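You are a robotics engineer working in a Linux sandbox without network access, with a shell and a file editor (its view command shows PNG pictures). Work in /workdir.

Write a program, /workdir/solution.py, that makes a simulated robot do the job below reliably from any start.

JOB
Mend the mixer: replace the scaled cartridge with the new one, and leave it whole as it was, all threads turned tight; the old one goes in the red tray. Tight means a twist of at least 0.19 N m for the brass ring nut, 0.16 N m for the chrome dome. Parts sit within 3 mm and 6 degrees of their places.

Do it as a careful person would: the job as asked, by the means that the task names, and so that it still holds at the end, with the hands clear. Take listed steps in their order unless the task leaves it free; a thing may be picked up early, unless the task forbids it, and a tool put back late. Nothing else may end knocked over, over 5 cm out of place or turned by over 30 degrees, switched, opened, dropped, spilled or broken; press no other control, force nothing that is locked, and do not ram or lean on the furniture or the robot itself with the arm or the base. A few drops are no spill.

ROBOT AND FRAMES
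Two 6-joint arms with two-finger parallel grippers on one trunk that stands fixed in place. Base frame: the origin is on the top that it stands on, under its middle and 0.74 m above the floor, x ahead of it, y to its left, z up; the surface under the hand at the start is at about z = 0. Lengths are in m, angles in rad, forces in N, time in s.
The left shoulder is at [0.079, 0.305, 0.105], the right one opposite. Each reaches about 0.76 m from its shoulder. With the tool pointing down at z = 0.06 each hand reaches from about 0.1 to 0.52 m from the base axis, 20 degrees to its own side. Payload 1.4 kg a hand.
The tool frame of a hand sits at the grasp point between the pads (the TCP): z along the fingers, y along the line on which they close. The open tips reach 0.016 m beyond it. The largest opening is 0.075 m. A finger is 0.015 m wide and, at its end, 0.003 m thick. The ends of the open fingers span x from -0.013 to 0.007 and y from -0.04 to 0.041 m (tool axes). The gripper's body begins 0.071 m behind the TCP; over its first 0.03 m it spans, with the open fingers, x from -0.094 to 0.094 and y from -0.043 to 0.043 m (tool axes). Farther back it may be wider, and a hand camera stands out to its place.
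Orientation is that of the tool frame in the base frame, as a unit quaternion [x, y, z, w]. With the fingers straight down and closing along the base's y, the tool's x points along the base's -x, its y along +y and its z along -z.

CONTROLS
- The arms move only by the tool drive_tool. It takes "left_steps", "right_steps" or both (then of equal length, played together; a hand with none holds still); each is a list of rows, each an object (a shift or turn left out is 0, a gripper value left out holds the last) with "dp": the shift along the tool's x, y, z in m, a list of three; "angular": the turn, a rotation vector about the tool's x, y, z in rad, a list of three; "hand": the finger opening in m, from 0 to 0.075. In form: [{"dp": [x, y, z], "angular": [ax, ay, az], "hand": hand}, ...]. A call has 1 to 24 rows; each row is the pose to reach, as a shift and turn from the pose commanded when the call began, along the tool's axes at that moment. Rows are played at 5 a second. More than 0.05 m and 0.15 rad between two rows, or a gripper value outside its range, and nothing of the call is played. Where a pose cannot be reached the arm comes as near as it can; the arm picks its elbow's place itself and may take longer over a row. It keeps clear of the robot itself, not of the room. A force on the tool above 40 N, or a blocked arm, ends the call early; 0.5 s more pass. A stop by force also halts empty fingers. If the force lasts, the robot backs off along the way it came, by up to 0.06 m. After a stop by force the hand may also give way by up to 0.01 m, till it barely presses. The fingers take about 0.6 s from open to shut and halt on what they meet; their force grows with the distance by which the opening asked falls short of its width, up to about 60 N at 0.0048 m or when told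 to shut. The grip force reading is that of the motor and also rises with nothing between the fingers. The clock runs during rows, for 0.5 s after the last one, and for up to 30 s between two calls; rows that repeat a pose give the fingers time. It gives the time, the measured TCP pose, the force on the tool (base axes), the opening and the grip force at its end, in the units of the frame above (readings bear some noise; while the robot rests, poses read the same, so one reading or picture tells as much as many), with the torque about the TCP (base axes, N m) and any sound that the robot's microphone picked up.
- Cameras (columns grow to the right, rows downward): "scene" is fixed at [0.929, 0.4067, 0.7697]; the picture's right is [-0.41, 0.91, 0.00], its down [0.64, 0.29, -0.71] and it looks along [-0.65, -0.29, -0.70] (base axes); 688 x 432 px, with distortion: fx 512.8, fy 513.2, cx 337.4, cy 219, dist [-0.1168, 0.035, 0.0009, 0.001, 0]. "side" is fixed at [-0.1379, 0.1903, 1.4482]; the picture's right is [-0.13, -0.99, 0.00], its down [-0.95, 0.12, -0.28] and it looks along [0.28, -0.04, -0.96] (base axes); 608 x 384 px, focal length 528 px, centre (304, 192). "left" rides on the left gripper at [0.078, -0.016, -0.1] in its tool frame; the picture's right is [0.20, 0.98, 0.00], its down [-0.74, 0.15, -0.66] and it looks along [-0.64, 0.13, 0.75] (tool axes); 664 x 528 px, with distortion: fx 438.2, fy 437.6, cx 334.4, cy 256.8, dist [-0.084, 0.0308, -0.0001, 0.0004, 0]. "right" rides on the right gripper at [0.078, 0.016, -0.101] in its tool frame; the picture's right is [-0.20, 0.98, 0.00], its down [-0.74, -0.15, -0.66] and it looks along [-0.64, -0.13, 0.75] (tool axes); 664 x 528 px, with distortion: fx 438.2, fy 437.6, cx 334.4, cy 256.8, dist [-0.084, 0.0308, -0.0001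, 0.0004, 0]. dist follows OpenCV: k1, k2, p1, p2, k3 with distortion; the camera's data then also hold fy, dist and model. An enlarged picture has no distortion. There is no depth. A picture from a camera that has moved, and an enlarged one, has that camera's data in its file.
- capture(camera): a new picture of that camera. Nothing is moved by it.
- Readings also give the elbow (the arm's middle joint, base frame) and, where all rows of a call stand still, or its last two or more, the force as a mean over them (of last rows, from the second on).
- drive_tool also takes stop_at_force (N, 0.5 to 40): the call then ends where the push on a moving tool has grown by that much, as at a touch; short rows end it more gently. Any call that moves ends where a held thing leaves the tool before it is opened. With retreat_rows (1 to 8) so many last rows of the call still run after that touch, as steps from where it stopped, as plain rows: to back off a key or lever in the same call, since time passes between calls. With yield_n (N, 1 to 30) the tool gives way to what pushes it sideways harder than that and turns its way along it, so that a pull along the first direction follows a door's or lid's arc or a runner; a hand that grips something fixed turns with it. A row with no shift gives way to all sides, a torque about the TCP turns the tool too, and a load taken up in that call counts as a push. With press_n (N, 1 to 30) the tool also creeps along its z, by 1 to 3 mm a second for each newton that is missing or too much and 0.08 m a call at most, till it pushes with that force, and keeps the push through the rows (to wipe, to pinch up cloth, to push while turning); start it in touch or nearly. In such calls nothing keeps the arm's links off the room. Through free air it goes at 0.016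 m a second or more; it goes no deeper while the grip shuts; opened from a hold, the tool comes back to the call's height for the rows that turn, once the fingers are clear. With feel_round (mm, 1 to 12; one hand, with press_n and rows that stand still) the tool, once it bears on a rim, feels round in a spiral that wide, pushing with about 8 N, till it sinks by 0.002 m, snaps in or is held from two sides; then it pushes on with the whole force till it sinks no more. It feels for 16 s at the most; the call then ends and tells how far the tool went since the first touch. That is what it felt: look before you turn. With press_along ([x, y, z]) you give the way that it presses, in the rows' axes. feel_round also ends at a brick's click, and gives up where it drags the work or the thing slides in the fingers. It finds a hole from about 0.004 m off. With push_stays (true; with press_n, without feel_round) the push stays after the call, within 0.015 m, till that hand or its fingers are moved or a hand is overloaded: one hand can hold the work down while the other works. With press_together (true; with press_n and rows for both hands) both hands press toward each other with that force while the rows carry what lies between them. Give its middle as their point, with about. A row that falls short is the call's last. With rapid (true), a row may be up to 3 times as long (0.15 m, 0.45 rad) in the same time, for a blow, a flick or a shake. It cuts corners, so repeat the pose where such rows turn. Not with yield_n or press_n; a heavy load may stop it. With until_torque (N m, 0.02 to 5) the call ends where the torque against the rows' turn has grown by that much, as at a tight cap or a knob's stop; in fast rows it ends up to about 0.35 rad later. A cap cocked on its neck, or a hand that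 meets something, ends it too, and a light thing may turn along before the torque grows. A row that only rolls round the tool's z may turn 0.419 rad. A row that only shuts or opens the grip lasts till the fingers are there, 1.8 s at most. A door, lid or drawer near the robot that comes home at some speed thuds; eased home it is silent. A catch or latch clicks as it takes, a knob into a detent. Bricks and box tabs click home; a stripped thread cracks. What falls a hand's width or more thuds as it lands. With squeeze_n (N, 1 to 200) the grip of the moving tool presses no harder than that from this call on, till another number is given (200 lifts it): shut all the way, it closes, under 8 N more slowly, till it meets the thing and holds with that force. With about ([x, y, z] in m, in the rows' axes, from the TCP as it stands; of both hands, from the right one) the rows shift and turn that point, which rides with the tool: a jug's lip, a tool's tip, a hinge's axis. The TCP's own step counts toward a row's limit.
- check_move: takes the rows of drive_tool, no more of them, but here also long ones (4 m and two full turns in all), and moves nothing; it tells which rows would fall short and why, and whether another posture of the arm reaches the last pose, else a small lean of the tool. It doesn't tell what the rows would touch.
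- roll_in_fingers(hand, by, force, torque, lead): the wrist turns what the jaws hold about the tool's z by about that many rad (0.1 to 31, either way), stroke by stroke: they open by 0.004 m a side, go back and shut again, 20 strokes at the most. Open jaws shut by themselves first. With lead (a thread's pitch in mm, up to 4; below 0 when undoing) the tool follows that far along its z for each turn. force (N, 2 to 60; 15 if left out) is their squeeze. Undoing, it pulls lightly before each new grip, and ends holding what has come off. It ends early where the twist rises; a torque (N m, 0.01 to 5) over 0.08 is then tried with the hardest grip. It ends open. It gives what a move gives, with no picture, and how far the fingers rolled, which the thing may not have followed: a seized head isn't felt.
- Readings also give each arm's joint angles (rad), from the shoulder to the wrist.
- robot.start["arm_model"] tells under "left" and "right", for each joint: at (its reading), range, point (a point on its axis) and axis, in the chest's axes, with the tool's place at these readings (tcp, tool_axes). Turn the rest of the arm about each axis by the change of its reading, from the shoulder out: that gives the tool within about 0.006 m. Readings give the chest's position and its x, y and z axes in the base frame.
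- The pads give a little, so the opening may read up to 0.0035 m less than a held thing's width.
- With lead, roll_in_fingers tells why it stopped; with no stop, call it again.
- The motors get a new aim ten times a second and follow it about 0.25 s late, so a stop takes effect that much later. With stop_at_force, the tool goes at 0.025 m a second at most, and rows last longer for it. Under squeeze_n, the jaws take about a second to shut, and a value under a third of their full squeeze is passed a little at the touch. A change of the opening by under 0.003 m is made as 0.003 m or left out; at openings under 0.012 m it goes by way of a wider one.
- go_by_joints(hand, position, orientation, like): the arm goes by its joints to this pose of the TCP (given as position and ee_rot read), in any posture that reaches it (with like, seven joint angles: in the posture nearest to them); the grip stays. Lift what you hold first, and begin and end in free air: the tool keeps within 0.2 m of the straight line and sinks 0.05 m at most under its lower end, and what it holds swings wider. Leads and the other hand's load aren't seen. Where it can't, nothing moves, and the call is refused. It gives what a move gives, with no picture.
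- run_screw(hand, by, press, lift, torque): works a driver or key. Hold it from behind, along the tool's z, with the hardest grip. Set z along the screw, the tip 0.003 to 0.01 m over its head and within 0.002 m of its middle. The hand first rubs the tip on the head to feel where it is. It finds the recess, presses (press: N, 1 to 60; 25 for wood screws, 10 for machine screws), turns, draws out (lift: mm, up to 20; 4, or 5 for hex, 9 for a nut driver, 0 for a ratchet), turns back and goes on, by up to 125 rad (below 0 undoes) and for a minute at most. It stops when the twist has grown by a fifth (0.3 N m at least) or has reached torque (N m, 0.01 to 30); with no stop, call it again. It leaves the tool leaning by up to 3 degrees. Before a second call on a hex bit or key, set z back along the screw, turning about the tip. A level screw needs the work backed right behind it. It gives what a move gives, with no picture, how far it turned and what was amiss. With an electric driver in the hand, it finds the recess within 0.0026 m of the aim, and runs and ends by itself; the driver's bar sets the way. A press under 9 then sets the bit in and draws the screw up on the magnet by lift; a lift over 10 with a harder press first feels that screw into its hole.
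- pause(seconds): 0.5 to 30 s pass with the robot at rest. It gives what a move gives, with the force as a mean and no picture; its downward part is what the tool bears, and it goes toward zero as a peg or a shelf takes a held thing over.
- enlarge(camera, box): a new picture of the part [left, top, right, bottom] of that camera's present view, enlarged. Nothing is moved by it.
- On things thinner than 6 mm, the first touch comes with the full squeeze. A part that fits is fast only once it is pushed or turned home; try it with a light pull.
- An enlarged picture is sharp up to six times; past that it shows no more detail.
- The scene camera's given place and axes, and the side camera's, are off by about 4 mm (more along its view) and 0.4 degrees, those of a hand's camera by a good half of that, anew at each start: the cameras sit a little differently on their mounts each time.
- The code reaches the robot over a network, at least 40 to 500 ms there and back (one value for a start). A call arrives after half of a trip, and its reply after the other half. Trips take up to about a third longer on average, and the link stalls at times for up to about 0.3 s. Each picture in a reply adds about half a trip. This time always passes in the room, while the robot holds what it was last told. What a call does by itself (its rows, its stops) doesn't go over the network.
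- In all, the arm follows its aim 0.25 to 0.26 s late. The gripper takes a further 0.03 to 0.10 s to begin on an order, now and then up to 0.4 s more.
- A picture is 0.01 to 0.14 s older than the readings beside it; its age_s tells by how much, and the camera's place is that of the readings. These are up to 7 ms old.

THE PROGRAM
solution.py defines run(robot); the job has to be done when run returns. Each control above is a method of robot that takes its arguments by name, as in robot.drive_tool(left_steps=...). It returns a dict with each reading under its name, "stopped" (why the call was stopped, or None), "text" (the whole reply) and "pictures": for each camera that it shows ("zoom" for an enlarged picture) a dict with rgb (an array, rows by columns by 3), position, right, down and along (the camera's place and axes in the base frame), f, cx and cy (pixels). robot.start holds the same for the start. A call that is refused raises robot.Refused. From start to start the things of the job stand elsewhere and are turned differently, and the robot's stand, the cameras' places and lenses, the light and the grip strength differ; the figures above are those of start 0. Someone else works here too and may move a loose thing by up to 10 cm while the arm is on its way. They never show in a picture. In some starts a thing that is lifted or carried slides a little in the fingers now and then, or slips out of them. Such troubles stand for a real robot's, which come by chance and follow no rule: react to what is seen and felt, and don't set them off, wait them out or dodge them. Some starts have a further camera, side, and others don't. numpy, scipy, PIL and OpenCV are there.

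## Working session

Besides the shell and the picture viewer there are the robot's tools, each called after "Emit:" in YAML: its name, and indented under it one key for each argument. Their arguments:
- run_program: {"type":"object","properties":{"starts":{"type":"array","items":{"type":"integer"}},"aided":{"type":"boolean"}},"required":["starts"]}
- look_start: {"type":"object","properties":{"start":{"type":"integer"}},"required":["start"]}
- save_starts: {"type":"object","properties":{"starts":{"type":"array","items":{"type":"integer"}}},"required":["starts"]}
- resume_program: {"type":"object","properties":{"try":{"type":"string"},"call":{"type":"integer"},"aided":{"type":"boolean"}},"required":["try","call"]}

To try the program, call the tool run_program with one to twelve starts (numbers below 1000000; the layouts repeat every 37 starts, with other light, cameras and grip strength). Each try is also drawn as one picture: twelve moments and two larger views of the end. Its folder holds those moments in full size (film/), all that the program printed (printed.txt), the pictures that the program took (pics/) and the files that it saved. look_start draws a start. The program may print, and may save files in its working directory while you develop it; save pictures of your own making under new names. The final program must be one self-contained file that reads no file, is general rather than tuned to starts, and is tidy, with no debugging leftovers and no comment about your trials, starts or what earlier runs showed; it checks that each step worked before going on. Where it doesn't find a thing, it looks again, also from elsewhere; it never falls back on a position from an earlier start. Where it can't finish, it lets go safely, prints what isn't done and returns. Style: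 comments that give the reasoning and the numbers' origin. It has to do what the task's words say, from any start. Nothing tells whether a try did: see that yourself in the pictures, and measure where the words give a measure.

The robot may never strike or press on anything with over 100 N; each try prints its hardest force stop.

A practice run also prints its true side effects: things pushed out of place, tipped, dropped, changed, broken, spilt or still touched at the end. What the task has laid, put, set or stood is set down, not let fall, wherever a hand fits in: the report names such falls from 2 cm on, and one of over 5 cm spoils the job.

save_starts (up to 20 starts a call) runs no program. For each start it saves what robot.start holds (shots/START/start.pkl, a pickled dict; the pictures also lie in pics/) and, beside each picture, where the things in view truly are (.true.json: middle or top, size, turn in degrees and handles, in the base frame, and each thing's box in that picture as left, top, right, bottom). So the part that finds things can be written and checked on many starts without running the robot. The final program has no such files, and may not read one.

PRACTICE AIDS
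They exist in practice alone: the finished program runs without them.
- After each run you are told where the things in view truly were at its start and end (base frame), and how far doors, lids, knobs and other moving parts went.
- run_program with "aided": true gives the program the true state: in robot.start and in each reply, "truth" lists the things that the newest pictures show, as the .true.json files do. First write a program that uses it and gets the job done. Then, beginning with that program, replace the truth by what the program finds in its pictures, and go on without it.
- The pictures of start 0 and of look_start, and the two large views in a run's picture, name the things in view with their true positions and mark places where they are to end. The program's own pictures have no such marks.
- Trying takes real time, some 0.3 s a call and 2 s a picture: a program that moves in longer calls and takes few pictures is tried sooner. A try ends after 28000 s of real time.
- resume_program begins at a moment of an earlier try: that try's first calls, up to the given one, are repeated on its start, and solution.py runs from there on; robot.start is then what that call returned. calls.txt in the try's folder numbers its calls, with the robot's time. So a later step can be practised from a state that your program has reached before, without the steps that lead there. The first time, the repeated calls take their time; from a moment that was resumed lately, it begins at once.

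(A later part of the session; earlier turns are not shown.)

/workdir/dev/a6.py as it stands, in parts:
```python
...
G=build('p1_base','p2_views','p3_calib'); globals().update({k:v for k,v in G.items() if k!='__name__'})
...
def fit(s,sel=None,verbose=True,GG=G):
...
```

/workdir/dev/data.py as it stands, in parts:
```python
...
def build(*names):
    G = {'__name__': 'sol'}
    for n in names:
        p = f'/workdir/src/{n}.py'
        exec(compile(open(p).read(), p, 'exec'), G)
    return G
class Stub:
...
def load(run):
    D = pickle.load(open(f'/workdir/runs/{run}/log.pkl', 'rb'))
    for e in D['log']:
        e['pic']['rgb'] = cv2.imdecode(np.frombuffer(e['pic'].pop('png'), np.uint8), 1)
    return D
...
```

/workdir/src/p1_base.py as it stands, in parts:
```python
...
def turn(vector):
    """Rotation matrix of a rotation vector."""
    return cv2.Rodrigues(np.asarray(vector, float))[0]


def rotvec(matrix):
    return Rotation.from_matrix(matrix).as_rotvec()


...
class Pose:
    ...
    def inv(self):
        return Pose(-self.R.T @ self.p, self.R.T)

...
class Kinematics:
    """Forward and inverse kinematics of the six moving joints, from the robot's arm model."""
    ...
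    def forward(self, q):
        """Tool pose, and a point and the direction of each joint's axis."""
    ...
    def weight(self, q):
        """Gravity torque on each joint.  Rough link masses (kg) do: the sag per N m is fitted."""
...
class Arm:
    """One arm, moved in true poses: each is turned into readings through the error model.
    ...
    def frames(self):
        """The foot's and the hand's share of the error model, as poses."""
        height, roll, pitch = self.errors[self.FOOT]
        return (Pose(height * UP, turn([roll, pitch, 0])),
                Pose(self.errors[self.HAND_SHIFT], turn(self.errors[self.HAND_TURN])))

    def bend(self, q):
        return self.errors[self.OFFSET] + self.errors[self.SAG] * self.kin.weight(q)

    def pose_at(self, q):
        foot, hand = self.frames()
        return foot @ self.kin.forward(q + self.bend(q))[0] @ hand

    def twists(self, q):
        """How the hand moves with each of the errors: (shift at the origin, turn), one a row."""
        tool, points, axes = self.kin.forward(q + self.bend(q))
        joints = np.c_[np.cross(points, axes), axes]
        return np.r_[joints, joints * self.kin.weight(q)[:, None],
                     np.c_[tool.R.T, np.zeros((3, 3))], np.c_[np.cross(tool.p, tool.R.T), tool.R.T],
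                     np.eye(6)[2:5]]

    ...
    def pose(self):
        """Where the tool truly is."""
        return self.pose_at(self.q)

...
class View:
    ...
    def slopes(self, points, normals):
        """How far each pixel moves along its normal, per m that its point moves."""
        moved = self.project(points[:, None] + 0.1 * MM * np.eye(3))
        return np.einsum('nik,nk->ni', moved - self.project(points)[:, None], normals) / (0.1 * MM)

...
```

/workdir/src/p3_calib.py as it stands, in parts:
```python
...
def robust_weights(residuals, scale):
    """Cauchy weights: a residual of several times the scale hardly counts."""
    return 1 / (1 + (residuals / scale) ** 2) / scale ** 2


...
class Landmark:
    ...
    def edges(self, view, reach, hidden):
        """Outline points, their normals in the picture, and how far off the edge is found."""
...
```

View /workdir/m.png

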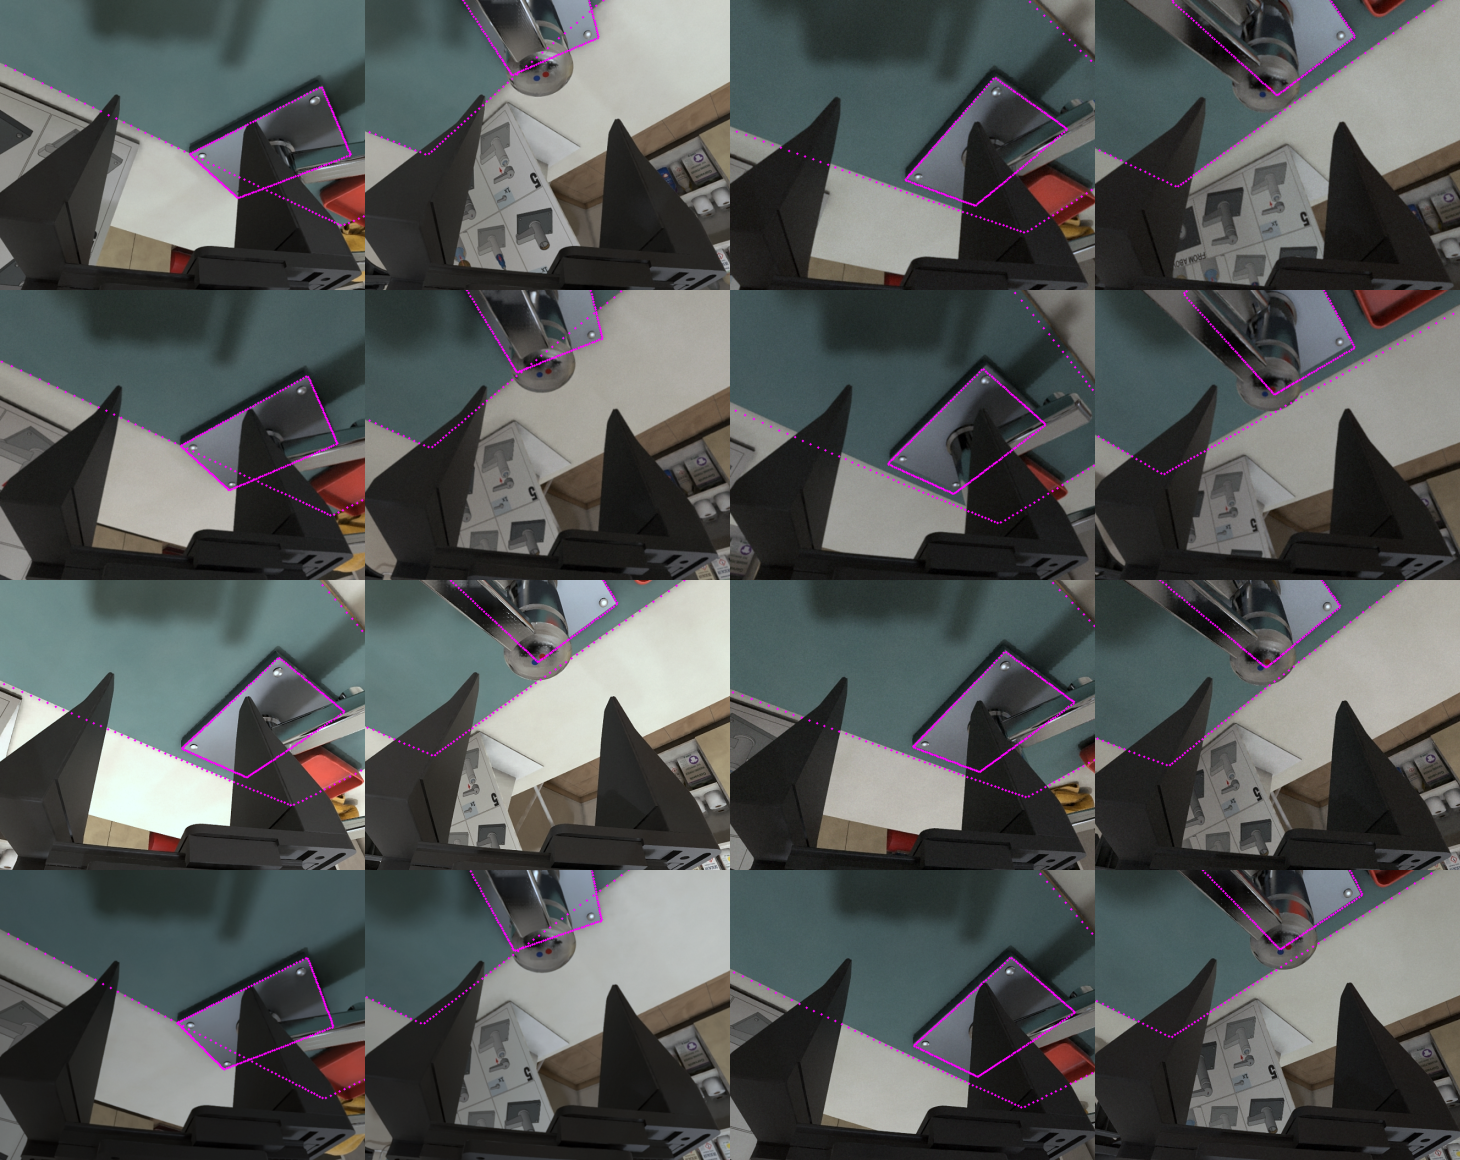

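```bash
cd /workdir/dev && cat > a7.py <<'EOF'
import a6
from a6 import *
np.set_printoptions(precision=2)
G['ERROR_SPREAD'][18]=0.02
G['ERROR_SPREAD'][19:]=np.radians(0.5)
for s in (0,3,9,20,27,32,7,33):
    arm,V,board,plate,hidden=fit(s,sel=range(32))
EOF
python3 a7.py
```

```text
0 [0.56 0.79 0.69 0.63 0.82] board [ 9.79  1.85 -1.65] plate0 [13.55  1.9  -0.9 ] plate [10.62  1.33 -0.88] 4.7
    off [ 0.    0.13 -1.16 -2.79  1.59 -1.79] sag [0.   0.02 0.18 0.1  0.44 0.03] hand [ 0.48  0.2  -0.87] [-0.05  0.15  0.02] foot 0.6671523436292057 [-0.23 -0.51] slack [0.06 0.06 0.05 0.07 0.08 0.04]
3 [0.69 0.85 0.83 0.8  0.94] board [-12.06  -1.39   1.14] plate0 [-11.43  -0.97   2.97] plate [-12.84  -0.94   0.71] 5.0
    off [-0.    1.28 -3.03  4.1  -0.86 -2.33] sag [0.   0.04 0.33 0.24 0.76 0.05] hand [-1.01  0.22 -0.26] [-0.02  0.31  0.02] foot -5.362963462185807 [-0.1  -1.21] slack [0.06 0.06 0.05 0.05 0.05 0.05]
9 [0.66 0.79 0.7  0.66 0.81] board [-1.14  0.2  -0.2 ] plate0 [1.12 0.71 0.29] plate [-1.03  0.19  0.04] 3.9
    off [-0.    0.76 -1.21  0.26  0.61 -0.74] sag [ 0.    0.05  0.14  0.33  0.53 -0.02] hand [ 0.16 -0.94 -2.29] [0.01 0.08 0.01] foot -2.960072660341688 [ 0.04 -1.2 ] slack [0.06 0.06 0.05 0.04 0.04 0.04]
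20 [0.68 0.78 0.77 0.81 0.93] board [-14.97  -2.94   3.32] plate0 [-17.82  -1.67   3.67] plate [-18.5   -2.5    2.87] 3.7
    off [ 0.   -0.01 -2.67  5.95 -0.44  4.37] sag [0.   0.05 0.38 0.09 0.42 0.17] hand [ 0.59 -0.38 -2.03] [-0.07 -0.03 -0.04] foot -5.072680428640779 [-0.48 -0.37] slack [0.08 0.07 0.08 0.12 0.18 0.1 ]
27 [0.63 0.88 0.86 0.8  0.97] board [-0.07  1.07 -0.74] plate0 [3.13 0.95 1.05] plate [ 1.26  0.99 -0.65] 3.8
    off [-0.    0.78 -2.42 -0.26  1.84  1.09] sag [0.   0.04 0.33 0.16 0.94 0.01] hand [-0.67  0.38  1.83] [-0.22  0.03 -0.01] foot 0.4653862883849159 [-0.19 -0.97] slack [0.07 0.06 0.04 0.06 0.05 0.05]
32 [0.68 0.8  0.85 0.76 0.96] board [-7.43  1.39 -0.48] plate0 [-4.66  2.34 -0.34] plate [-6.21  1.63 -0.69] 3.7
    off [-0.    0.82 -2.68  1.53  3.53 -1.24] sag [0.   0.04 0.34 0.23 0.89 0.01] hand [-0.44  0.7   1.06] [-0.29 -0.03  0.01] foot -2.269814887995697 [-0.24 -1.19] slack [0.07 0.05 0.04 0.05 0.05 0.05]
7 [0.72 0.82 0.71 0.65 0.81] board [ 1.51  0.28 -0.25] plate0 [3.93 0.77 0.23] plate [1.67 0.24 0.02] 3.8
    off [-0.    0.14 -1.14  0.1   0.57  1.81] sag [ 0.    0.05  0.12  0.24  0.5  -0.  ] hand [-0.86  0.81 -2.08] [-0.1   0.01 -0.02] foot -2.0104045409094673 [-0.07 -0.57] slack [0.07 0.06 0.05 0.05 0.05 0.04]
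33 [0.62 0.96 0.9  0.82 0.98] board [ 4.26  0.04 -0.31] plate0 [4.59 0.31 1.69] plate [ 4.99 -0.26  0.03] 3.8
    off [ 0.    0.88 -2.44 -0.61 -0.9   1.41] sag [0.   0.05 0.3  0.22 0.81 0.05] hand [-1.14  0.25  0.72] [-0.23  0.18 -0.02] foot -1.787960678569719 [ 0.09 -1.13] slack [0.06 0.06 0.05 0.06 0.05 0.05]
```

```bash
cd /workdir/dev && cat > a7.py <<'EOF'
import a6
from a6 import *
np.set_printoptions(precision=2)
G['ERROR_SPREAD'][18]=0.02
G['ERROR_SPREAD'][19:]=np.radians(1.0)
out=[]
for s in (0,3,9,20,27,32,7,33):
    arm,V,board,plate,hidden=fit(s,sel=range(32) if s!=20 else range(1,32))
    for i,v in enumerate(V):
        d=np.r_[(v.tool.p-arm.pose_at(v.q).p)*1e3,np.degrees(rotvec(v.tool.R@arm.pose_at(v.q).R.T))]
        out.append(np.r_[s,i,v.q,np.degrees(v.slack),d,arm.kin.weight(v.q)])
        if s==20: print(i,v.q,np.degrees(v.slack),d)
np.save('slack.npy',out)
EOF
python3 a7.py | cut -c1-230
```

```text
0 [0.56 0.79 0.69 0.63 0.82] board [ 9.77  1.85 -1.66] plate0 [13.56  1.9  -0.9 ] plate [10.59  1.33 -0.89] 3.5
    off [ 0.    0.16 -1.18 -2.79  1.59 -1.79] sag [0.   0.02 0.18 0.11 0.48 0.03] hand [ 0.45  0.19 -0.73] [-0.06  0.15  0.02] foot 0.7370323983860667 [-0.24 -0.55] slack [0.06 0.06 0.05 0.07 0.08 0.04]
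3 [0.69 0.84 0.83 0.8  0.94] board [-12.13  -1.41   1.16] plate0 [-11.42  -0.98   2.98] plate [-12.96  -0.95   0.72] 3.8
    off [-0.    1.32 -3.05  4.09 -0.86 -2.33] sag [0.   0.04 0.34 0.26 0.84 0.05] hand [-1.05  0.23 -0.06] [-0.02  0.32  0.02] foot -5.22470396743112 [-0.12 -1.29] slack [0.06 0.06 0.05 0.05 0.05 0.05]
9 [0.66 0.79 0.7  0.66 0.81] board [-1.2   0.19 -0.19] plate0 [1.15 0.72 0.28] plate [-1.11  0.19  0.06] 3.5
    off [-0.    0.83 -1.32  0.3   0.61 -0.73] sag [ 0.    0.05  0.15  0.33  0.6  -0.02] hand [ 0.13 -0.96 -2.05] [0.01 0.08 0.01] foot -3.055016350121724 [ 0.03 -1.29] slack [0.06 0.06 0.05 0.04 0.04 0.04]
20 [0.68 0.78 0.78 0.81 0.93] board [-15.03  -2.95   3.34] plate0 [-17.9   -1.67   3.67] plate [-18.61  -2.5    2.89] 3.5
    off [ 0.    0.06 -2.8   6.01 -0.44  4.4 ] sag [0.   0.05 0.4  0.08 0.48 0.18] hand [ 0.57 -0.38 -1.85] [-0.06 -0.02 -0.04] foot -5.2078191455581315 [-0.5  -0.45] slack [0.08 0.07 0.08 0.12 0.19 0.1 ]
0 [-0.22 -0.26  1.38  1.52  1.51  0.96] [ 0.07  0.   -0.02 -0.02 -0.03 -0.06] [0. 0. 0. 0. 0. 0.]
1 [-0.5  -0.68  1.7   1.52  1.27  1.79] [-0.02  0.03  0.09  0.17  0.2  -0.08] [-0.52  0.33 -1.18  0.06  0.34  0.05]
2 [ 0.22 -0.68  1.71  1.48  1.29  1.81] [ 0.05 -0.05 -0.06 -0.06 -0.41  0.24] [-0.44 -1.01  1.19 -0.47 -0.   -0.06]
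3 [ 1.11 -0.68  1.7   1.46  1.44  1.74] [ 0.01 -0.13 -0.16 -0.33 -0.37  0.26] [-0.67 -0.9   2.46 -0.73  0.14 -0.  ]
4 [ 0.91 -0.26  1.46  1.49  1.7   1.78] [ 0.03  0.01  0.13  0.2  -0.11  0.05] [-0.89  0.43 -1.01  0.19  0.3  -0.02]
5 [ 0.43 -0.16  1.56  1.4   1.76  1.91] [ 0.04 -0.    0.01  0.05  0.07 -0.08] [-0.27  0.09 -0.13  0.11  0.03 -0.1 ]
6 [ 0.35 -0.14  1.56  1.46  1.11  1.52] [ 0.1   0.    0.05  0.1  -0.03 -0.06] [-0.81 -0.24 -0.24  0.03  0.12 -0.16]
7 [ 0.44 -0.47  1.83  1.19  1.26  1.29] [-0.02  0.04  0.02 -0.04 -0.13  0.14] [ 0.1  -0.33  0.06 -0.13  0.13  0.07]
8 [ 0.4  -0.68  1.76  1.46  1.4   1.02] [ 0.04 -0.16 -0.12 -0.08 -0.46  0.28] [-0.8  -1.22  1.67 -0.62 -0.08 -0.03]
9 [-0.   -0.25  1.68  1.34  1.14  0.65] [-0.1  -0.07 -0.06  0.07  0.1  -0.  ] [-0.1   0.63  0.32  0.1  -0.06  0.13]
10 [-0.17 -0.31  1.79  1.14  1.13  1.55] [ 0.02 -0.02 -0.03 -0.02  0.   -0.03] [ 0.04 -0.09  0.26  0.03 -0.08 -0.04]
11 [-0.18 -0.19  1.83  1.38  0.89  1.69] [ 0.09 -0.03  0.01  0.03  0.03 -0.06] [-0.38 -0.41 -0.01  0.04 -0.02 -0.14]
12 [-0.17 -0.67  2.14  1.04  1.23  1.52] [-0.07  0.1   0.01 -0.11 -0.01  0.08] [ 0.66  0.35 -0.1  -0.05  0.01  0.13]
13 [ 1.03 -0.66  2.02  1.25  2.03  1.91] [ 0.16  0.09  0.08 -0.04 -0.15 -0.06] [-0.71 -0.76 -0.78  0.08  0.17 -0.27]
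14 [ 0.65 -0.29  1.69  1.36  1.8  -0.4 ] [ 0.1   0.02  0.06  0.1  -0.15  0.  ] [-0.74 -0.4  -0.46 -0.01  0.22 -0.14]
15 [ 1.01 -0.68  2.04  1.37  2.14 -0.9 ] [ 0.05 -0.07  0.07  0.12 -0.12 -0.02] [-0.54  0.2  -0.46  0.04  0.15 -0.1 ]
16 [ 1.01 -0.61  2.16  1.08  2.17 -1.69] [ 0.01  0.03  0.08  0.1   0.03 -0.09] [-0.14  0.29 -0.54  0.24  0.08 -0.06]
17 [ 0.3  -0.62  1.97  1.21  1.86 -1.57] [ 0.09  0.03  0.03  0.02 -0.12 -0.01] [-0.01 -0.64 -0.43 -0.07  0.1  -0.16]
18 [ 0.27 -0.6   1.75  1.47  1.86 -1.39] [ 0.1   0.09  0.11  0.05 -0.21  0.02] [ 0.05 -0.85 -1.12 -0.12  0.29 -0.18]
19 [ 0.62 -0.13  1.54  1.41  1.93 -1.9 ] [ 0.01 -0.09  0.02  0.2   0.02 -0.06] [-0.8   0.57  0.15  0.11  0.1  -0.06]
20 [ 1.05 -0.04  1.7   1.47  2.22 -1.51] [-0.02  0.05  0.15  0.24  0.1  -0.12] [-0.22  0.91 -0.43  0.48  0.17 -0.09]
21 [-0.09 -0.27  1.61  1.4   1.18 -1.92] [ 0.08  0.07  0.05  0.02  0.02 -0.03] [ 0.02 -0.3  -0.57  0.02  0.12 -0.1 ]
22 [0.73 0.18 1.53 1.45 1.57 1.93] [-0.12  0.03 -0.01  0.05  0.26 -0.11] [ 0.81  1.11 -0.27  0.22 -0.11 -0.01]
23 [0.73 0.32 1.43 1.39 1.57 1.13] [-0.15 -0.03 -0.05  0.04  0.26 -0.06] [ 1.07  1.15  0.19  0.16 -0.2   0.06]
24 [ 0.89  0.44  1.19  1.48  1.57 -0.31] [-0.07  0.05 -0.09 -0.13  0.15 -0.01] [ 1.19 -0.09 -0.08 -0.03 -0.22  0.06]
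25 [-0.14 -0.27  1.94  1.5   1.59 -1.35] [-0.03  0.13  0.04 -0.09  0.05  0.  ] [ 0.33  0.26 -0.49  0.03  0.08  0.03]
26 [-0.22 -0.15  1.94  1.35  1.58 -0.52] [ 0.01  0.06  0.08 -0.12  0.07 -0.02] [ 0.16  0.22 -0.52  0.06  0.03 -0.04]
27 [-0.49 -0.17  1.88  1.43  1.57  0.71] [ 0.03  0.04 -0.02 -0.09 -0.01 -0.  ] [ 0.46  0.11 -0.11  0.02 -0.07 -0.03]
28 [0.21 0.02 1.49 1.49 1.55 1.41] [-0.04 -0.04 -0.04 -0.03  0.19 -0.08] [ 0.29  0.69  0.18  0.17 -0.15 -0.03]
29 [0.27 0.13 1.34 1.49 1.56 0.57] [-0.12 -0.09 -0.16 -0.13  0.22 -0.06] [ 1.16  0.96  0.87  0.11 -0.43  0.08]
30 [ 0.44  0.14  1.35  1.49  1.57 -0.46] [-0.12 -0.03 -0.12 -0.14  0.22 -0.01] [ 1.27  0.71  0.56  0.07 -0.36  0.12]
31 [ 0.46  0.12  1.38  1.49  1.58 -0.61] [-0.15 -0.04 -0.13 -0.14  0.26 -0.02] [ 1.34  0.95  0.7   0.1  -0.39  0.14]
27 [0.63 0.88 0.86 0.8  0.97] board [-0.14  1.05 -0.73] plate0 [3.14 0.95 1.05] plate [ 1.15  0.99 -0.64] 3.6
    off [-0.    0.83 -2.42 -0.28  1.84  1.09] sag [0.   0.04 0.33 0.18 1.   0.02] hand [-0.71  0.39  1.99] [-0.22  0.04 -0.01] foot 0.5922503312045914 [-0.22 -1.05] slack [0.07 0.06 0.04 0.06 0.05 0.05]
32 [0.68 0.8  0.85 0.77 0.96] board [-7.52  1.38 -0.46] plate0 [-4.71  2.33 -0.33] plate [-6.35  1.63 -0.69] 4.0
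    off [-0.    0.86 -2.66  1.51  3.53 -1.24] sag [0.   0.04 0.34 0.25 0.98 0.01] hand [-0.49  0.7   1.28] [-0.29 -0.02  0.01] foot -2.0488861039300885 [-0.27 -1.27] slack [0.07 0.05 0.04 0.05 0.05 0.06]
7 [0.72 0.82 0.7  0.65 0.82] board [ 1.46  0.28 -0.25] plate0 [3.94 0.77 0.23] plate [1.62 0.24 0.03] 3.8
    off [-0.    0.18 -1.17  0.1   0.57  1.82] sag [ 0.    0.05  0.12  0.24  0.53 -0.  ] hand [-0.88  0.81 -1.98] [-0.1   0.02 -0.02] foot -2.042188931299277 [-0.07 -0.61] slack [0.07 0.06 0.05 0.05 0.05 0.04]
33 [0.62 0.95 0.9  0.82 0.98] board [ 4.19  0.02 -0.29] plate0 [ 6.01 -0.41  2.41] plate [ 4.87 -0.28  0.04] 3.9
    off [-0.    0.92 -2.45 -0.61 -0.91  1.41] sag [0.   0.05 0.31 0.24 0.87 0.05] hand [-1.18  0.26  0.88] [-0.22  0.19 -0.02] foot -1.7459972289178036 [ 0.07 -1.21] slack [0.06 0.06 0.05 0.06 0.04 0.05]
```

```bash
cd /workdir/dev && cat > a8.py <<'EOF'
import a6
from a6 import *
np.set_printoptions(precision=2)
G['ERROR_SPREAD'][18]=0.02
G['ERROR_SPREAD'][19:]=np.radians(1.0)
out={}
for s in (0,3,9,20,27,32,7,33):
    arm,V,board,plate,hidden=fit(s,sel=range(32) if s!=20 else range(1,32),verbose=False)
    rec=[]
    for i,v in enumerate(V):
        if s==20 and i==0: continue
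        A=[];b=[]
        for k,l in enumerate((board,plate)):
            P,n,off,c=l.edges(v,3,hidden); sl=v.slopes(P,n)
            row=np.zeros((len(P),12)); row[:,:6]=-np.c_[sl,np.cross(P,sl)]; row[:,6+3*k:9+3*k]=np.c_[sl[:,:2],np.cross(P-l.pose.p,sl)[:,2]]
            w=np.sqrt(robust_weights(off,0.7)/4); A.append(row*w[:,None]); b.append(off*w)
        A=np.concatenate(A); b=np.concatenate(b)
        rec.append(dict(q=v.q,slack=v.slack,H=A.T@A,g=A.T@b,prev=V[i-1].q))
    out[s]=(arm.errors,rec)
pickle.dump(out,open('lin.pkl','wb'))
EOF
python3 a8.py
cat > a9.py <<'EOF'
from data import *
G=build('p1_base','p2_views','p3_calib'); globals().update({k:v for k,v in G.items() if k!='__name__'})
np.set_printoptions(precision=2)
out=pickle.load(open('lin.pkl','rb'))
SP=ERROR_SPREAD.copy(); SP[18]=0.02; SP[19:]=np.radians(1)
SYS={}
for s,(err,rec) in out.items():
    arm=Arm(Stub(pickle.load(open(f'../shots/{s}/start.pkl','rb'))),'left'); arm.errors=err
    items=[]
    for r in rec:
        q=r['q']; tw=arm.twists(q); tool,pts,axes=arm.kin.forward(q+arm.bend(q)); tau=arm.kin.weight(q)
        # marginalise slack
        B=np.zeros((12,6)); B[:6]=tw[:6].T
        H=r['H']; g=r['g']+H@B@r['slack']
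        K=np.linalg.inv(B.T@H@B+np.eye(6)/np.radians(0.06)**2)
        H2=H-H@B@K@B.T@H; g2=g-H@B@K@B.T@g
        F={}
        R=np.eye(3); frames=[R]
        for i in range(6): R=R@turn(arm.kin.axes[i]*(q[i]-arm.kin.home[i])); frames.append(R)
        for L in range(7):
            p=pts[min(L,5)]
            for c in range(3):
                d=frames[L][:,c]; F[f'L{L}shift{c}']=(np.r_[d,0,0,0],0.01); F[f'L{L}turn{c}']=(np.r_[np.cross(p,d),d],0.03)
                F[f'L{L}turn{c}@tcp']=(np.r_[np.cross(tool.p,d),d],0.03)
        for j in range(6):
            for k in range(6):
                F[f'j{j}*q{k}']=(tw[j]*(q[k]-arm.kin.home[k]),0.03); F[f'j{j}*sin{k}']=(tw[j]*np.sin(q[k]),0.03); F[f'j{j}*cos{k}']=(tw[j]*np.cos(q[k]),0.03)
            F[f'j{j}*dir']=(tw[j]*np.sign(q[j]-r['prev'][j]),0.01); F[f'j{j}*sgn']=(tw[j]*np.tanh(tau[j]/0.1),0.01)
            for c in range(3): F[f'tcpshift{c}*tau{j}']=(np.r_[np.eye(3)[c],0,0,0]*tau[j],0.01); F[f'tcpshift{c}*q{j}']=(np.r_[np.eye(3)[c],0,0,0]*q[j],0.01)
        items.append((tw,H2,g2,F))
    SYS[s]=(err,items)
def solve(s,extra):
    err,items=SYS[s]; n=27+len(extra); sp=np.r_[SP,np.ones(6),[items[0][3][e][1] for e in extra]]; now=np.r_[err,np.zeros(n-21)]
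    H=np.diag(sp**-2.); g=-now/sp**2
    for tw,H2,g2,F in items:
        J=np.zeros((12,n)); J[:6,:21]=tw.T; J[6:,21:27]=np.eye(6)
        for k,e in enumerate(extra): J[:6,27+k]=F[e][0]
        H+=J.T@H2@J; g+=J.T@g2
    x=np.linalg.solve(H,g); return g@x,x+now
names=list(SYS[0][1][0][3]); extra=[]
for rnd in range(5):
    base=np.array([solve(s,extra)[0] for s in SYS])
    gains=sorted([(-(np.array([solve(s,extra+[e])[0] for s in SYS])-base).sum(),e) for e in names if e not in extra])[:5]
    for gn,e in gains:
        R=[solve(s,extra+[e]) for s in SYS]
        print(rnd,e,round(-gn),np.round(np.array([r[0] for r in R])-base),np.array([r[1][-1] for r in R])*1e3)
    extra.append(gains[0][1])
    print('  foot pitch',np.degrees([solve(s,extra)[1][20] for s in SYS]))
EOF
python3 a9.py
```

```text
0 L0turn1@tcp 256 [ 55.  20.  16. 126.   9.   2.  16.  12.] [13.72  6.7   7.28 19.16  4.65  2.17  7.2   5.22]
0 j4*sin1 221 [ 23.   0.   0. 187.   1.   1.   2.   6.] [ 4.19  0.58 -0.23 12.13  1.03 -0.66 -1.35  2.32]
0 j4*q1 219 [ 23.   0.   0. 185.   1.   1.   2.   6.] [ 3.98  0.47 -0.25 11.31  0.94 -0.69 -1.31  2.09]
0 tcpshift0*tau1 201 [ 24.   9.   3. 147.   2.   1.   4.  11.] [0.28 0.15 0.1  0.63 0.08 0.04 0.12 0.18]
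0 tcpshift0*tau3 186 [ 25.  10.   5. 132.   2.   1.   3.   7.] [-2.43 -1.24 -1.17 -4.68 -0.64 -0.41 -0.94 -1.06]
  foot pitch [-1.37 -1.67 -1.76 -1.65 -1.29 -1.37 -1.07 -1.49]
1 j4*sin1 145 [ 11.   0.   1. 122.   0.   1.   6.   4.] [ 2.91 -0.1  -1.01 10.17  0.48 -1.01 -2.18  1.84]
1 j4*q1 144 [ 11.   0.   1. 121.   0.   1.   6.   4.] [ 2.77 -0.14 -1.    9.5   0.44 -1.01 -2.09  1.65]
1 j1*sgn 124 [ 9. 17. 15. 29. 13. 15. 16. 12.] [3.54 4.63 4.76 5.85 4.13 4.51 4.94 3.93]
1 j4*cos1 108 [ 9.  1.  2. 89.  0.  2.  5.  0.] [10.42 -2.55 -4.96 27.15  1.41 -4.16 -7.63  1.5 ]
1 tcpshift0*tau1 99 [ 4.  4.  0. 83.  0.  0.  0.  7.] [0.13 0.1  0.01 0.49 0.04 0.02 0.04 0.14]
  foot pitch [-1.28 -1.68 -1.79 -1.22 -1.27 -1.4  -1.13 -1.44]
2 j1*sgn 123 [ 9. 17. 15. 27. 13. 14. 16. 13.] [3.66 4.62 4.73 5.69 4.16 4.47 4.85 3.98]
2 j0*dir 93 [ 6. 16.  4.  9. 15. 14. 20.  9.] [-0.83 -1.22 -0.72 -0.94 -1.15 -1.15 -1.51 -0.94]
2 j4*sgn 60 [ 4.  8.  6.  3.  7. 15. 11.  6.] [1.86 2.68 2.16 1.63 2.52 3.62 3.14 2.2 ]
2 j2*cos4 30 [ 6.  7.  0. 10.  2.  1.  0.  3.] [ 3.76 -3.41 -1.05 -4.04 -1.75 -1.47 -0.51 -2.35]
2 j2*q4 30 [ 6.  7.  0. 10.  2.  1.  0.  3.] [-3.59  3.23  0.96  3.88  1.66  1.37  0.45  2.22]
  foot pitch [-1.29 -1.68 -1.82 -1.26 -1.27 -1.39 -1.12 -1.43]
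3 j0*dir 87 [ 6. 15.  4.  8. 14. 13. 18.  8.] [-0.84 -1.19 -0.65 -0.91 -1.13 -1.11 -1.42 -0.9 ]
3 j4*sgn 57 [ 3.  8.  5.  3.  7. 14. 10.  6.] [1.68 2.69 2.01 1.61 2.49 3.6  3.   2.21]
3 L3turn2 27 [ 2.  1.  0. 17.  1.  5.  0.  1.] [-1.8  -0.81  0.11  4.76 -1.05 -2.49  0.65 -1.09]
3 L2shift0 26 [6. 4. 1. 6. 1. 1. 0. 6.] [-3.21  2.68  0.92  3.36  1.61  1.5   0.67  3.14]
3 j5*sin4 25 [ 2.  0.  1. 21.  2.  0.  0.  0.] [ 8.3  -0.64  5.09 28.35  8.23  2.18 -1.39  3.51]
  foot pitch [-1.31 -1.73 -1.84 -1.27 -1.28 -1.41 -1.07 -1.47]
4 j4*sgn 31 [2. 5. 5. 1. 1. 8. 7. 3.] [1.42 2.07 1.95 0.81 1.2  2.76 2.48 1.59]
4 j4*sin0 28 [ 0.  2.  0. 26.  0.  0.  0.  0.] [  1.55  -2.75   0.14 -10.9   -0.84  -0.57   0.4   -0.48]
4 j3*q4 28 [ 6.  0.  1. 19.  0.  2.  0.  0.] [-2.93  0.55  1.03  5.13 -0.19 -1.54  0.76 -0.19]
4 L3turn2 28 [ 1.  0.  0. 19.  1.  5.  0.  0.] [-1.32 -0.42  0.47  5.13 -1.06 -2.6   0.69 -0.64]
4 j3*cos4 28 [ 6.  0.  1. 18.  0.  2.  0.  0.] [ 3.09 -0.57 -1.07 -5.31  0.22  1.63 -0.79  0.2 ]
  foot pitch [-1.29 -1.7  -1.82 -1.26 -1.27 -1.38 -1.09 -1.45]
```

```bash
cd /workdir/dev && python3 - <<'EOF'
s=open('a9.py').read()
s=s.replace("        items.append((tw,H2,g2,F))","""        for c in range(3):
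            for d in range(3): F[f'aff{c}{d}']=(np.r_[np.eye(3)[c],0,0,0]*(tool.p[d]-[0.3,0.25,0.15][d]),0.05)
        for j in range(6):
            F[f'pos{j}']=(np.r_[np.cross(axes[j],tool.p-pts[j]),0,0,0],0.05)
            F[f'postau{j}']=(np.r_[np.cross(axes[j],tool.p-pts[j]),0,0,0]*tau[j],0.01)
        items.append((tw,H2,g2,F))""")
s=s[:s.index("names=list")]+'''
names=list(SYS[0][1][0][3])
base=np.array([solve(s,[])[0] for s in SYS])
for extra in ([n for n in names if n.startswith('aff')],[f'pos{j}' for j in range(5)],[f'pos{j}' for j in range(5)]+[f'postau{j}' for j in range(1,5)],[f'L0turn{c}@tcp' for c in range(3)]):
    R=[solve(s,extra) for s in SYS]
    print(extra,np.round(np.array([r[0] for r in R])-base))
    for s,r in zip(SYS,R): print('  ',s,np.degrees(r[1][1:6]),np.degrees(r[1][7:11]),'foot',np.degrees(r[1][19:21]),np.degrees(r[1][27:]))
'''
open('a10.py','w').write(s)
EOF
python3 a10.py
```

```text
['aff00', 'aff01', 'aff02', 'aff10', 'aff11', 'aff12', 'aff20', 'aff21', 'aff22'] [ 92.  37.  26. 281.  15.  10.  30.  26.]
   0 [ 0.1  -2.07 -2.69  1.71 -1.57] [0.04 0.32 0.16 0.78] foot [-0.24 -0.58] [ 0.15 -0.16 -0.39  0.66 -0.15  0.01  0.78  0.01  0.13]
   3 [ 1.27 -2.97  3.99 -0.91 -2.31] [0.03 0.37 0.14 0.88] foot [-0.06 -1.26] [ 0.28 -0.09 -0.48 -0.07  0.04  0.23  0.29 -0.09  0.28]
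   9 [ 0.81 -1.93  0.62  0.58 -0.75] [0.04 0.23 0.21 0.8 ] foot [ 0.07 -1.33] [ 0.12  0.1  -0.23  0.08  0.14  0.12  0.45 -0.05  0.49]
   20 [-0.58 -2.01  5.27 -0.48  4.37] [0.1  0.47 0.14 0.65] foot [-0.49 -0.39] [ 1.04 -0.09 -1.27  0.73  0.37 -0.62  0.36 -0.22 -0.01]
   27 [ 0.7  -2.43 -0.25  1.81  1.13] [0.04 0.36 0.11 1.08] foot [-0.17 -1.  ] [ 0.13 -0.07 -0.22  0.18  0.08  0.16  0.14 -0.05  0.24]
   32 [ 0.87 -2.89  1.7   3.49 -1.19] [0.03 0.36 0.14 1.05] foot [-0.22 -1.24] [ 0.07 -0.11 -0.12  0.02  0.06  0.28  0.04 -0.05  0.28]
   7 [ 0.15 -1.95  0.39  0.58  1.67] [0.05 0.23 0.11 0.68] foot [-0.14 -0.63] [ 0.17  0.22 -0.15 -0.16  0.07 -0.03  0.61  0.11  0.43]
   33 [ 0.91 -2.78 -0.61 -0.97  1.56] [0.05 0.38 0.15 0.9 ] foot [ 0.19 -1.19] [ 0.2  -0.33 -0.26  0.14  0.01  0.27  0.24 -0.23  0.12]
['pos0', 'pos1', 'pos2', 'pos3', 'pos4'] [ 44.  14.  13. 156.   5.   2.  14.  12.]
   0 [-0.72 -1.24 -2.18  1.6  -1.48] [0.03 0.25 0.1  0.73] foot [-0.14 -0.67] [-0.43  0.39 -0.09 -0.95 -0.02]
   3 [ 1.04 -1.54  2.64 -0.89 -2.36] [0.02 0.4  0.1  0.91] foot [-0.08 -1.26] [-0.07  0.16 -2.19  1.62 -0.08]
   9 [ 0.34 -0.96  0.18  0.57 -0.74] [0.04 0.23 0.18 0.75] foot [ 0.08 -1.36] [ 0.    0.21 -0.98  0.06 -0.04]
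   20 [ 0.39 -2.02  3.91 -0.64  4.56] [ 0.01  0.63 -0.31  0.5 ] foot [-0.27 -0.58] [-0.78 -0.71 -2.91  2.51 -0.1 ]
   27 [ 0.08 -1.79 -0.39  1.81  1.09] [0.03 0.38 0.09 1.08] foot [-0.18 -1.01] [-0.1   0.62 -1.08  0.2  -0.03]
   32 [ 0.43 -1.78  0.88  3.55 -1.25] [0.03 0.39 0.18 1.09] foot [-0.28 -1.23] [-0.05  0.52 -1.5   0.93 -0.1 ]
   7 [-0.14 -0.92 -0.09  0.47  1.74] [0.04 0.2  0.07 0.55] foot [-0.02 -0.7 ] [ 0.15 -0.01 -0.72  0.03  0.18]
   33 [ 0.1  -1.96 -0.58 -0.91  1.5 ] [0.03 0.38 0.11 0.87] foot [ 0.14 -1.18] [-0.22  0.75 -1.13  0.13 -0.09]
['pos0', 'pos1', 'pos2', 'pos3', 'pos4', 'postau1', 'postau2', 'postau3', 'postau4'] [ 46.  17.  14. 173.   9.   4.  15.  17.]
   0 [-0.81 -1.49 -2.25  1.6  -1.5 ] [0.04 0.32 0.09 0.79] foot [-0.15 -0.69] [-0.42  0.7   0.07 -0.62 -0.02 -0.02 -0.12  0.01 -0.29]
   3 [ 1.17 -1.32  2.72 -0.89 -2.34] [0.01 0.34 0.02 0.92] foot [-0.07 -1.26] [-0.08 -0.07 -2.35  1.34 -0.08  0.02  0.09  0.1  -0.16]
   9 [ 0.4  -0.8   0.21  0.57 -0.73] [0.02 0.2  0.1  0.79] foot [ 0.08 -1.35] [ 0.    0.04 -1.05 -0.13 -0.05  0.02  0.05  0.11 -0.06]
   20 [ 0.61 -1.46  3.72 -0.64  4.53] [ 0.01  0.55 -0.47  0.79] foot [-0.31 -0.64] [-0.78 -0.75 -2.63  2.09 -0.13 -0.    0.    0.92 -0.  ]
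   27 [ 0.2  -1.53 -0.33  1.81  1.12] [0.02 0.32 0.   1.11] foot [-0.17 -1.01] [-0.1   0.37 -1.21 -0.11 -0.01  0.03  0.09  0.11 -0.18]
   32 [ 0.49 -1.73  0.95  3.55 -1.23] [0.03 0.36 0.17 1.07] foot [-0.27 -1.21] [-0.05  0.37 -1.66  0.79 -0.09  0.01  0.07 -0.07 -0.03]
   7 [-0.09 -0.77 -0.05  0.47  1.77] [ 0.03  0.18 -0.04  0.6 ] foot [-0.02 -0.68] [ 0.14 -0.21 -0.83 -0.17  0.18  0.03  0.05  0.11 -0.05]
   33 [ 0.17 -1.67 -0.62 -0.92  1.5 ] [ 0.01  0.35 -0.06  1.  ] foot [ 0.14 -1.2 ] [-0.21  0.6  -1.08 -0.12 -0.08  0.03  0.02  0.28 -0.42]
['L0turn0@tcp', 'L0turn1@tcp', 'L0turn2@tcp'] [ 72.  23.  19. 175.  11.   3.  22.  19.]
   0 [-0.13 -1.33 -3.06  1.62 -1.5 ] [0.06 0.28 0.19 0.74] foot [-0.25 -1.28] [ 0.09  0.66 -0.37]
   3 [ 1.4  -3.73  4.32 -0.9  -2.35] [0.04 0.41 0.15 0.92] foot [-0.23 -1.65] [ 0.15  0.37 -0.03]
   9 [ 0.92 -1.98  0.42  0.57 -0.76] [0.05 0.25 0.27 0.74] foot [-0.04 -1.78] [0.1  0.44 0.04]
   20 [ 0.22 -5.04  6.68 -0.66  4.57] [ 0.04  0.67 -0.2   0.52] foot [-0.63 -1.38] [ 0.37  0.81 -0.7 ]
   27 [ 0.8  -2.82 -0.18  1.79  1.11] [0.04 0.39 0.12 1.09] foot [-0.3  -1.24] [ 0.14  0.23 -0.11]
   32 [ 0.91 -3.17  1.74  3.5  -1.24] [0.04 0.39 0.2  1.09] foot [-0.35 -1.35] [ 0.11  0.12 -0.04]
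   7 [ 0.12 -1.39 -0.01  0.57  1.64] [0.06 0.19 0.21 0.62] foot [-0.06 -1.13] [-0.09  0.49  0.24]
   33 [ 0.96 -3.1  -0.43 -0.97  1.55] [0.05 0.39 0.15 0.9 ] foot [-0.04 -1.41] [ 0.23  0.22 -0.26]
```

```bash
cd /workdir/dev && cat > a11.py <<'EOF'
from data import *
G=build('p1_base'); globals().update({k:v for k,v in G.items() if k!='__name__'})
for st in (12,13):
    D=pickle.load(open(f'../runs/006_start{st}/data.pkl','rb')); S=pickle.load(open(f'../shots/{st}/start.pkl','rb'))
    kin=Kinematics(S,'left')
    if st==12: print(S['arm_model']['left'])
    E=[]
    for d in D[:27]:
        q=np.array(d['q']); q=q[kin.moving] if len(q)==7 else q
        T=kin.forward(q)[0]; E.append(np.r_[(d['p']-T.p)*1e3,np.degrees(rotvec(d['R']@T.R.T))])
    print(np.mean(E,0),np.std(E,0))
for st in (0,3,20,9):
    S=pickle.load(open(f'../shots/{st}/start.pkl','rb')); kin=Kinematics(S,'left'); print(st,kin.points[:2].ravel(),kin.axes[0],S['chest position'],S['chest axes'])
EOF
python3 a11.py
```

```text
{'at': [0.00401, 0.43494, 0.0, 1.26676, 1.43676, 1.56853, 0.0007], 'range': [[-2.58309, 3.01942], [-1.53589, 2.05949], [0.0, 0.0], [0.03491, 3.05433], [-1.53589, 1.53589], [0.03491, 3.10669], [-2.05949, 2.05949]], 'point': [[0.06, 0.3, -0.0409], [0.08, 0.2999, 0.0], [0.08, 0.2999, 0.0], [0.1912, 0.2994, 0.2395], [0.442, 0.2984, 0.267], [0.4817, 0.2983, 0.1931], [0.4423, 0.2984, 0.1577]], 'axis': [[0.0, 0.0, -1.0], [0.0041, 1.0, 0.0], [0.0, 0.0, 0.0], [0.0041, 1.0, 0.0], [0.0041, 1.0, 0.0], [1.0, -0.0041, 0.0031], [-0.0031, 0.0024, 1.0]], 'slides': [False, False, False, False, False, False, False], 'tcp': [0.3987, 0.2982, 0.0265], 'tool_axes': [[-1.0, 0.0034, -0.0031], [0.0034, 1.0, -0.0023], [0.0031, -0.0024, -1.0]]}
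[ 0.108 -0.113  0.145 -0.005 -0.033 -0.012] [0.212 0.206 0.186 0.057 0.064 0.052]
[0.078 0.239 0.2   0.001 0.009 0.004] [0.204 0.214 0.272 0.056 0.062 0.069]
0 [0.06  0.3   0.064 0.079 0.305 0.105] [ 0.  0. -1.] [0.0, -0.0001, 0.105] [[1.0, 0.0, 0.0], [0.0, 1.0, 0.0], [0.0, 0.0, 1.0]]
3 [0.06  0.3   0.064 0.08  0.3   0.105] [ 0.  0. -1.] [0.0001, 0.0, 0.1051] [[1.0, 0.0, 0.0], [0.0, 1.0, 0.0], [0.0, 0.0, 1.0]]
20 [0.06  0.3   0.064 0.08  0.3   0.105] [ 0.  0. -1.] [0.0001, -0.0, 0.105] [[1.0, 0.0, 0.0], [0.0, 1.0, 0.0], [0.0, 0.0, 1.0]]
9 [0.06  0.3   0.064 0.079 0.305 0.105] [ 0.  0. -1.] [0.0001, -0.0, 0.1048] [[1.0, 0.0, 0.0], [0.0, 1.0, 0.0], [0.0, 0.0, 1.0]]
```

```bash
cd /workdir/dev && python3 - <<'EOF'
s=open('a10.py').read()
s=s[:s.index("def solve")]+'''
def solve(s,extra,SP=SP):
    err,items=SYS[s]; n=27+len(extra); sp=np.r_[SP,np.ones(6),list(extra.values())]; now=np.r_[err,np.zeros(n-21)]
    H=np.diag(sp**-2.); g=-now/sp**2
    for tw,H2,g2,F in items:
        J=np.zeros((12,n)); J[:6,:21]=tw.T; J[6:,21:27]=np.eye(6)
        for k,e in enumerate(extra): J[:6,27+k]=F[e][0]
        H+=J.T@H2@J; g+=J.T@g2
    x=np.linalg.solve(H,g); return g@x-((now/sp)**2).sum()-np.linalg.slogdet(H*np.outer(sp,sp))[1],x+now
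names=list(SYS[0][1][0][3])
base=np.array([solve(s,{})[0] for s in SYS])
def T(label,extra,show=False,SP=SP):
    R=[solve(s,extra,SP) for s in SYS]; d=np.array([r[0] for r in R])-base; print(label,np.round(d),round(d.sum()))
    if show:
        for s,r in zip(SYS,R): print('  ',s,np.degrees(r[1][1:6]),np.degrees(r[1][7:11]),'hand',r[1][12:15]*1e3,'foot',r[1][18]*1e3,np.degrees(r[1][19:21]),r[1][27:]*1e3)
aff=lambda s:{n:s for n in names if n.startswith('aff')}
sh=lambda s:{n:s for n in names if n[0]=='L' and 'shift' in n}
tu=lambda s:{n:s for n in names if n[0]=='L' and 'turn' in n and '@' not in n}
gain=lambda s:{f'j{j}*q{j}':s for j in range(6)}
sinc=lambda s:{f'j{j}*{f}{j}':s for j in range(6) for f in ('sin','cos')}
back=lambda s:{f'j{j}*sgn':s for j in range(1,6)}|{'j0*dir':s}
for v in (0.003,0.007,0.015): T(f'aff {v}',aff(v))
for v in (0.001,0.003,0.006): T(f'shift {v}',sh(v))
for v in (0.003,0.01,0.03): T(f'turn {v}',tu(v))
for v in (0.003,0.01,0.03): T(f'gain {v}',gain(v))
for v in (0.003,0.01,0.03): T(f'sinc {v}',sinc(v))
T('back',back(0.003),True)
T('back+aff',back(0.003)|aff(0.007))
T('back+shift',back(0.003)|sh(0.002))
T('back+turn',back(0.003)|tu(0.01))
T('back+sinc',back(0.003)|sinc(0.01))
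T('back+shift+turn',back(0.003)|tu(0.01)|sh(0.002))
'''
open('a12.py','w').write(s)
EOF
python3 a12.py
```

```text
aff 0.003 [ 55.  15.   7. 187.  -0.  -4.   9.   7.] 275
aff 0.007 [ 65.  12.   3. 238.  -8. -13.   6.   2.] 305
aff 0.015 [ 57.   1.  -7. 242. -20. -25.  -3.  -9.] 236
shift 0.001 [11.  6. -1. 42. -4. -1. -2.  2.] 53
shift 0.003 [  3.  -6. -10.  41. -16. -14. -11. -10.] -23
shift 0.006 [ -8. -18. -22.  31. -28. -26. -22. -22.] -114
turn 0.003 [ 17.  -5.  -7. 110.  -4.  -3.  -3.  -1.] 104
turn 0.01 [ 12. -16. -20. 133. -19. -17. -13. -14.] 46
turn 0.03 [ -7. -35. -39. 121. -41. -39. -30. -35.] -106
gain 0.003 [-6.  1. -4. 14. -5. -5. -0.  0.] -5
gain 0.01 [-13.  -3. -10.  10. -13. -12.  -2.  -6.] -51
gain 0.03 [-23. -13. -20.   0. -24. -22. -10. -17.] -130
sinc 0.003 [-1.  1. -4. 18. -3. -4.  0. -1.] 7
sinc 0.01 [ -6.  -7. -14.  13. -14. -14.  -4. -12.] -57
sinc 0.03 [-23. -25. -32.  -2. -32. -31. -20. -31.] -195
back [ 4. 26. 13. 40. 18. 25. 32. 13.] 170
   0 [ 0.12 -0.89 -2.95  1.57 -1.76] [0.01 0.15 0.17 0.4 ] hand [ 0.18  0.07 -0.16] foot 1.3894752472551581 [-0.24 -0.62] [ 2.29 -0.05  0.76  1.11  0.57 -0.82]
   3 [ 1.26 -1.64  3.72 -0.89 -2.32] [0.01 0.13 0.3  0.49] hand [-1.07  0.16 -0.1 ] foot -4.313829295471407 [-0.1  -1.31] [ 4.32 -0.09  1.77  1.87  1.   -1.02]
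   9 [ 0.85 -0.78  0.21  0.59 -0.68] [0.02 0.06 0.35 0.27] hand [-0.   -1.1  -1.64] foot -2.65888025391295 [ 0.04 -1.36] [ 3.8  -0.04  0.38  2.16  0.06 -0.6 ]
   20 [ 0.02 -1.82  5.81 -0.53  4.28] [0.   0.24 0.05 0.93] hand [ 0.38 -0.36 -2.43] foot -5.784991822990843 [-0.43 -0.5 ] [ 5.14 -0.1   1.13 -2.79  2.61 -1.47]
   27 [ 0.67 -1.09 -0.68  1.83  1.09] [0.02 0.16 0.28 0.86] hand [-0.74  0.3   2.02] foot 2.0559691009890093 [-0.21 -1.04] [ 3.71 -0.06  0.42  0.88  0.4  -0.99]
   32 [ 0.71 -1.34  1.16  3.53 -1.21] [0.02 0.16 0.33 0.51] hand [-0.46  0.65  1.19] foot -0.965847474780474 [-0.27 -1.26] [ 3.92 -0.08  1.15  2.62  0.27 -0.82]
   7 [ 0.17 -0.34 -0.2   0.54  1.86] [0.03 0.01 0.29 0.14] hand [-0.95  0.67 -1.77] foot -1.022481448528964 [-0.06 -0.64] [ 3.86 -0.02  1.01  2.22  0.13 -1.41]
   33 [ 0.82 -1.31 -0.96 -0.92  1.42] [0.03 0.16 0.28 0.66] hand [-1.22  0.27  0.65] foot -0.9545334583769298 [ 0.09 -1.21] [ 3.62 -0.07  1.18  0.92  1.   -0.85]
back+aff [ 72.  31.  16. 255.   9.  10.  37.  12.] 442
back+shift [17. 22.  6. 93.  6. 16. 27.  8.] 195
back+turn [ 21.   6.  -9. 163.  -2.   8.  17.  -4.] 198
back+sinc [-5. 13. -6. 55. -1.  6. 20. -4.] 80
back+shift+turn [ 18.   1. -15. 176. -14.  -5.  14. -11.] 165
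```

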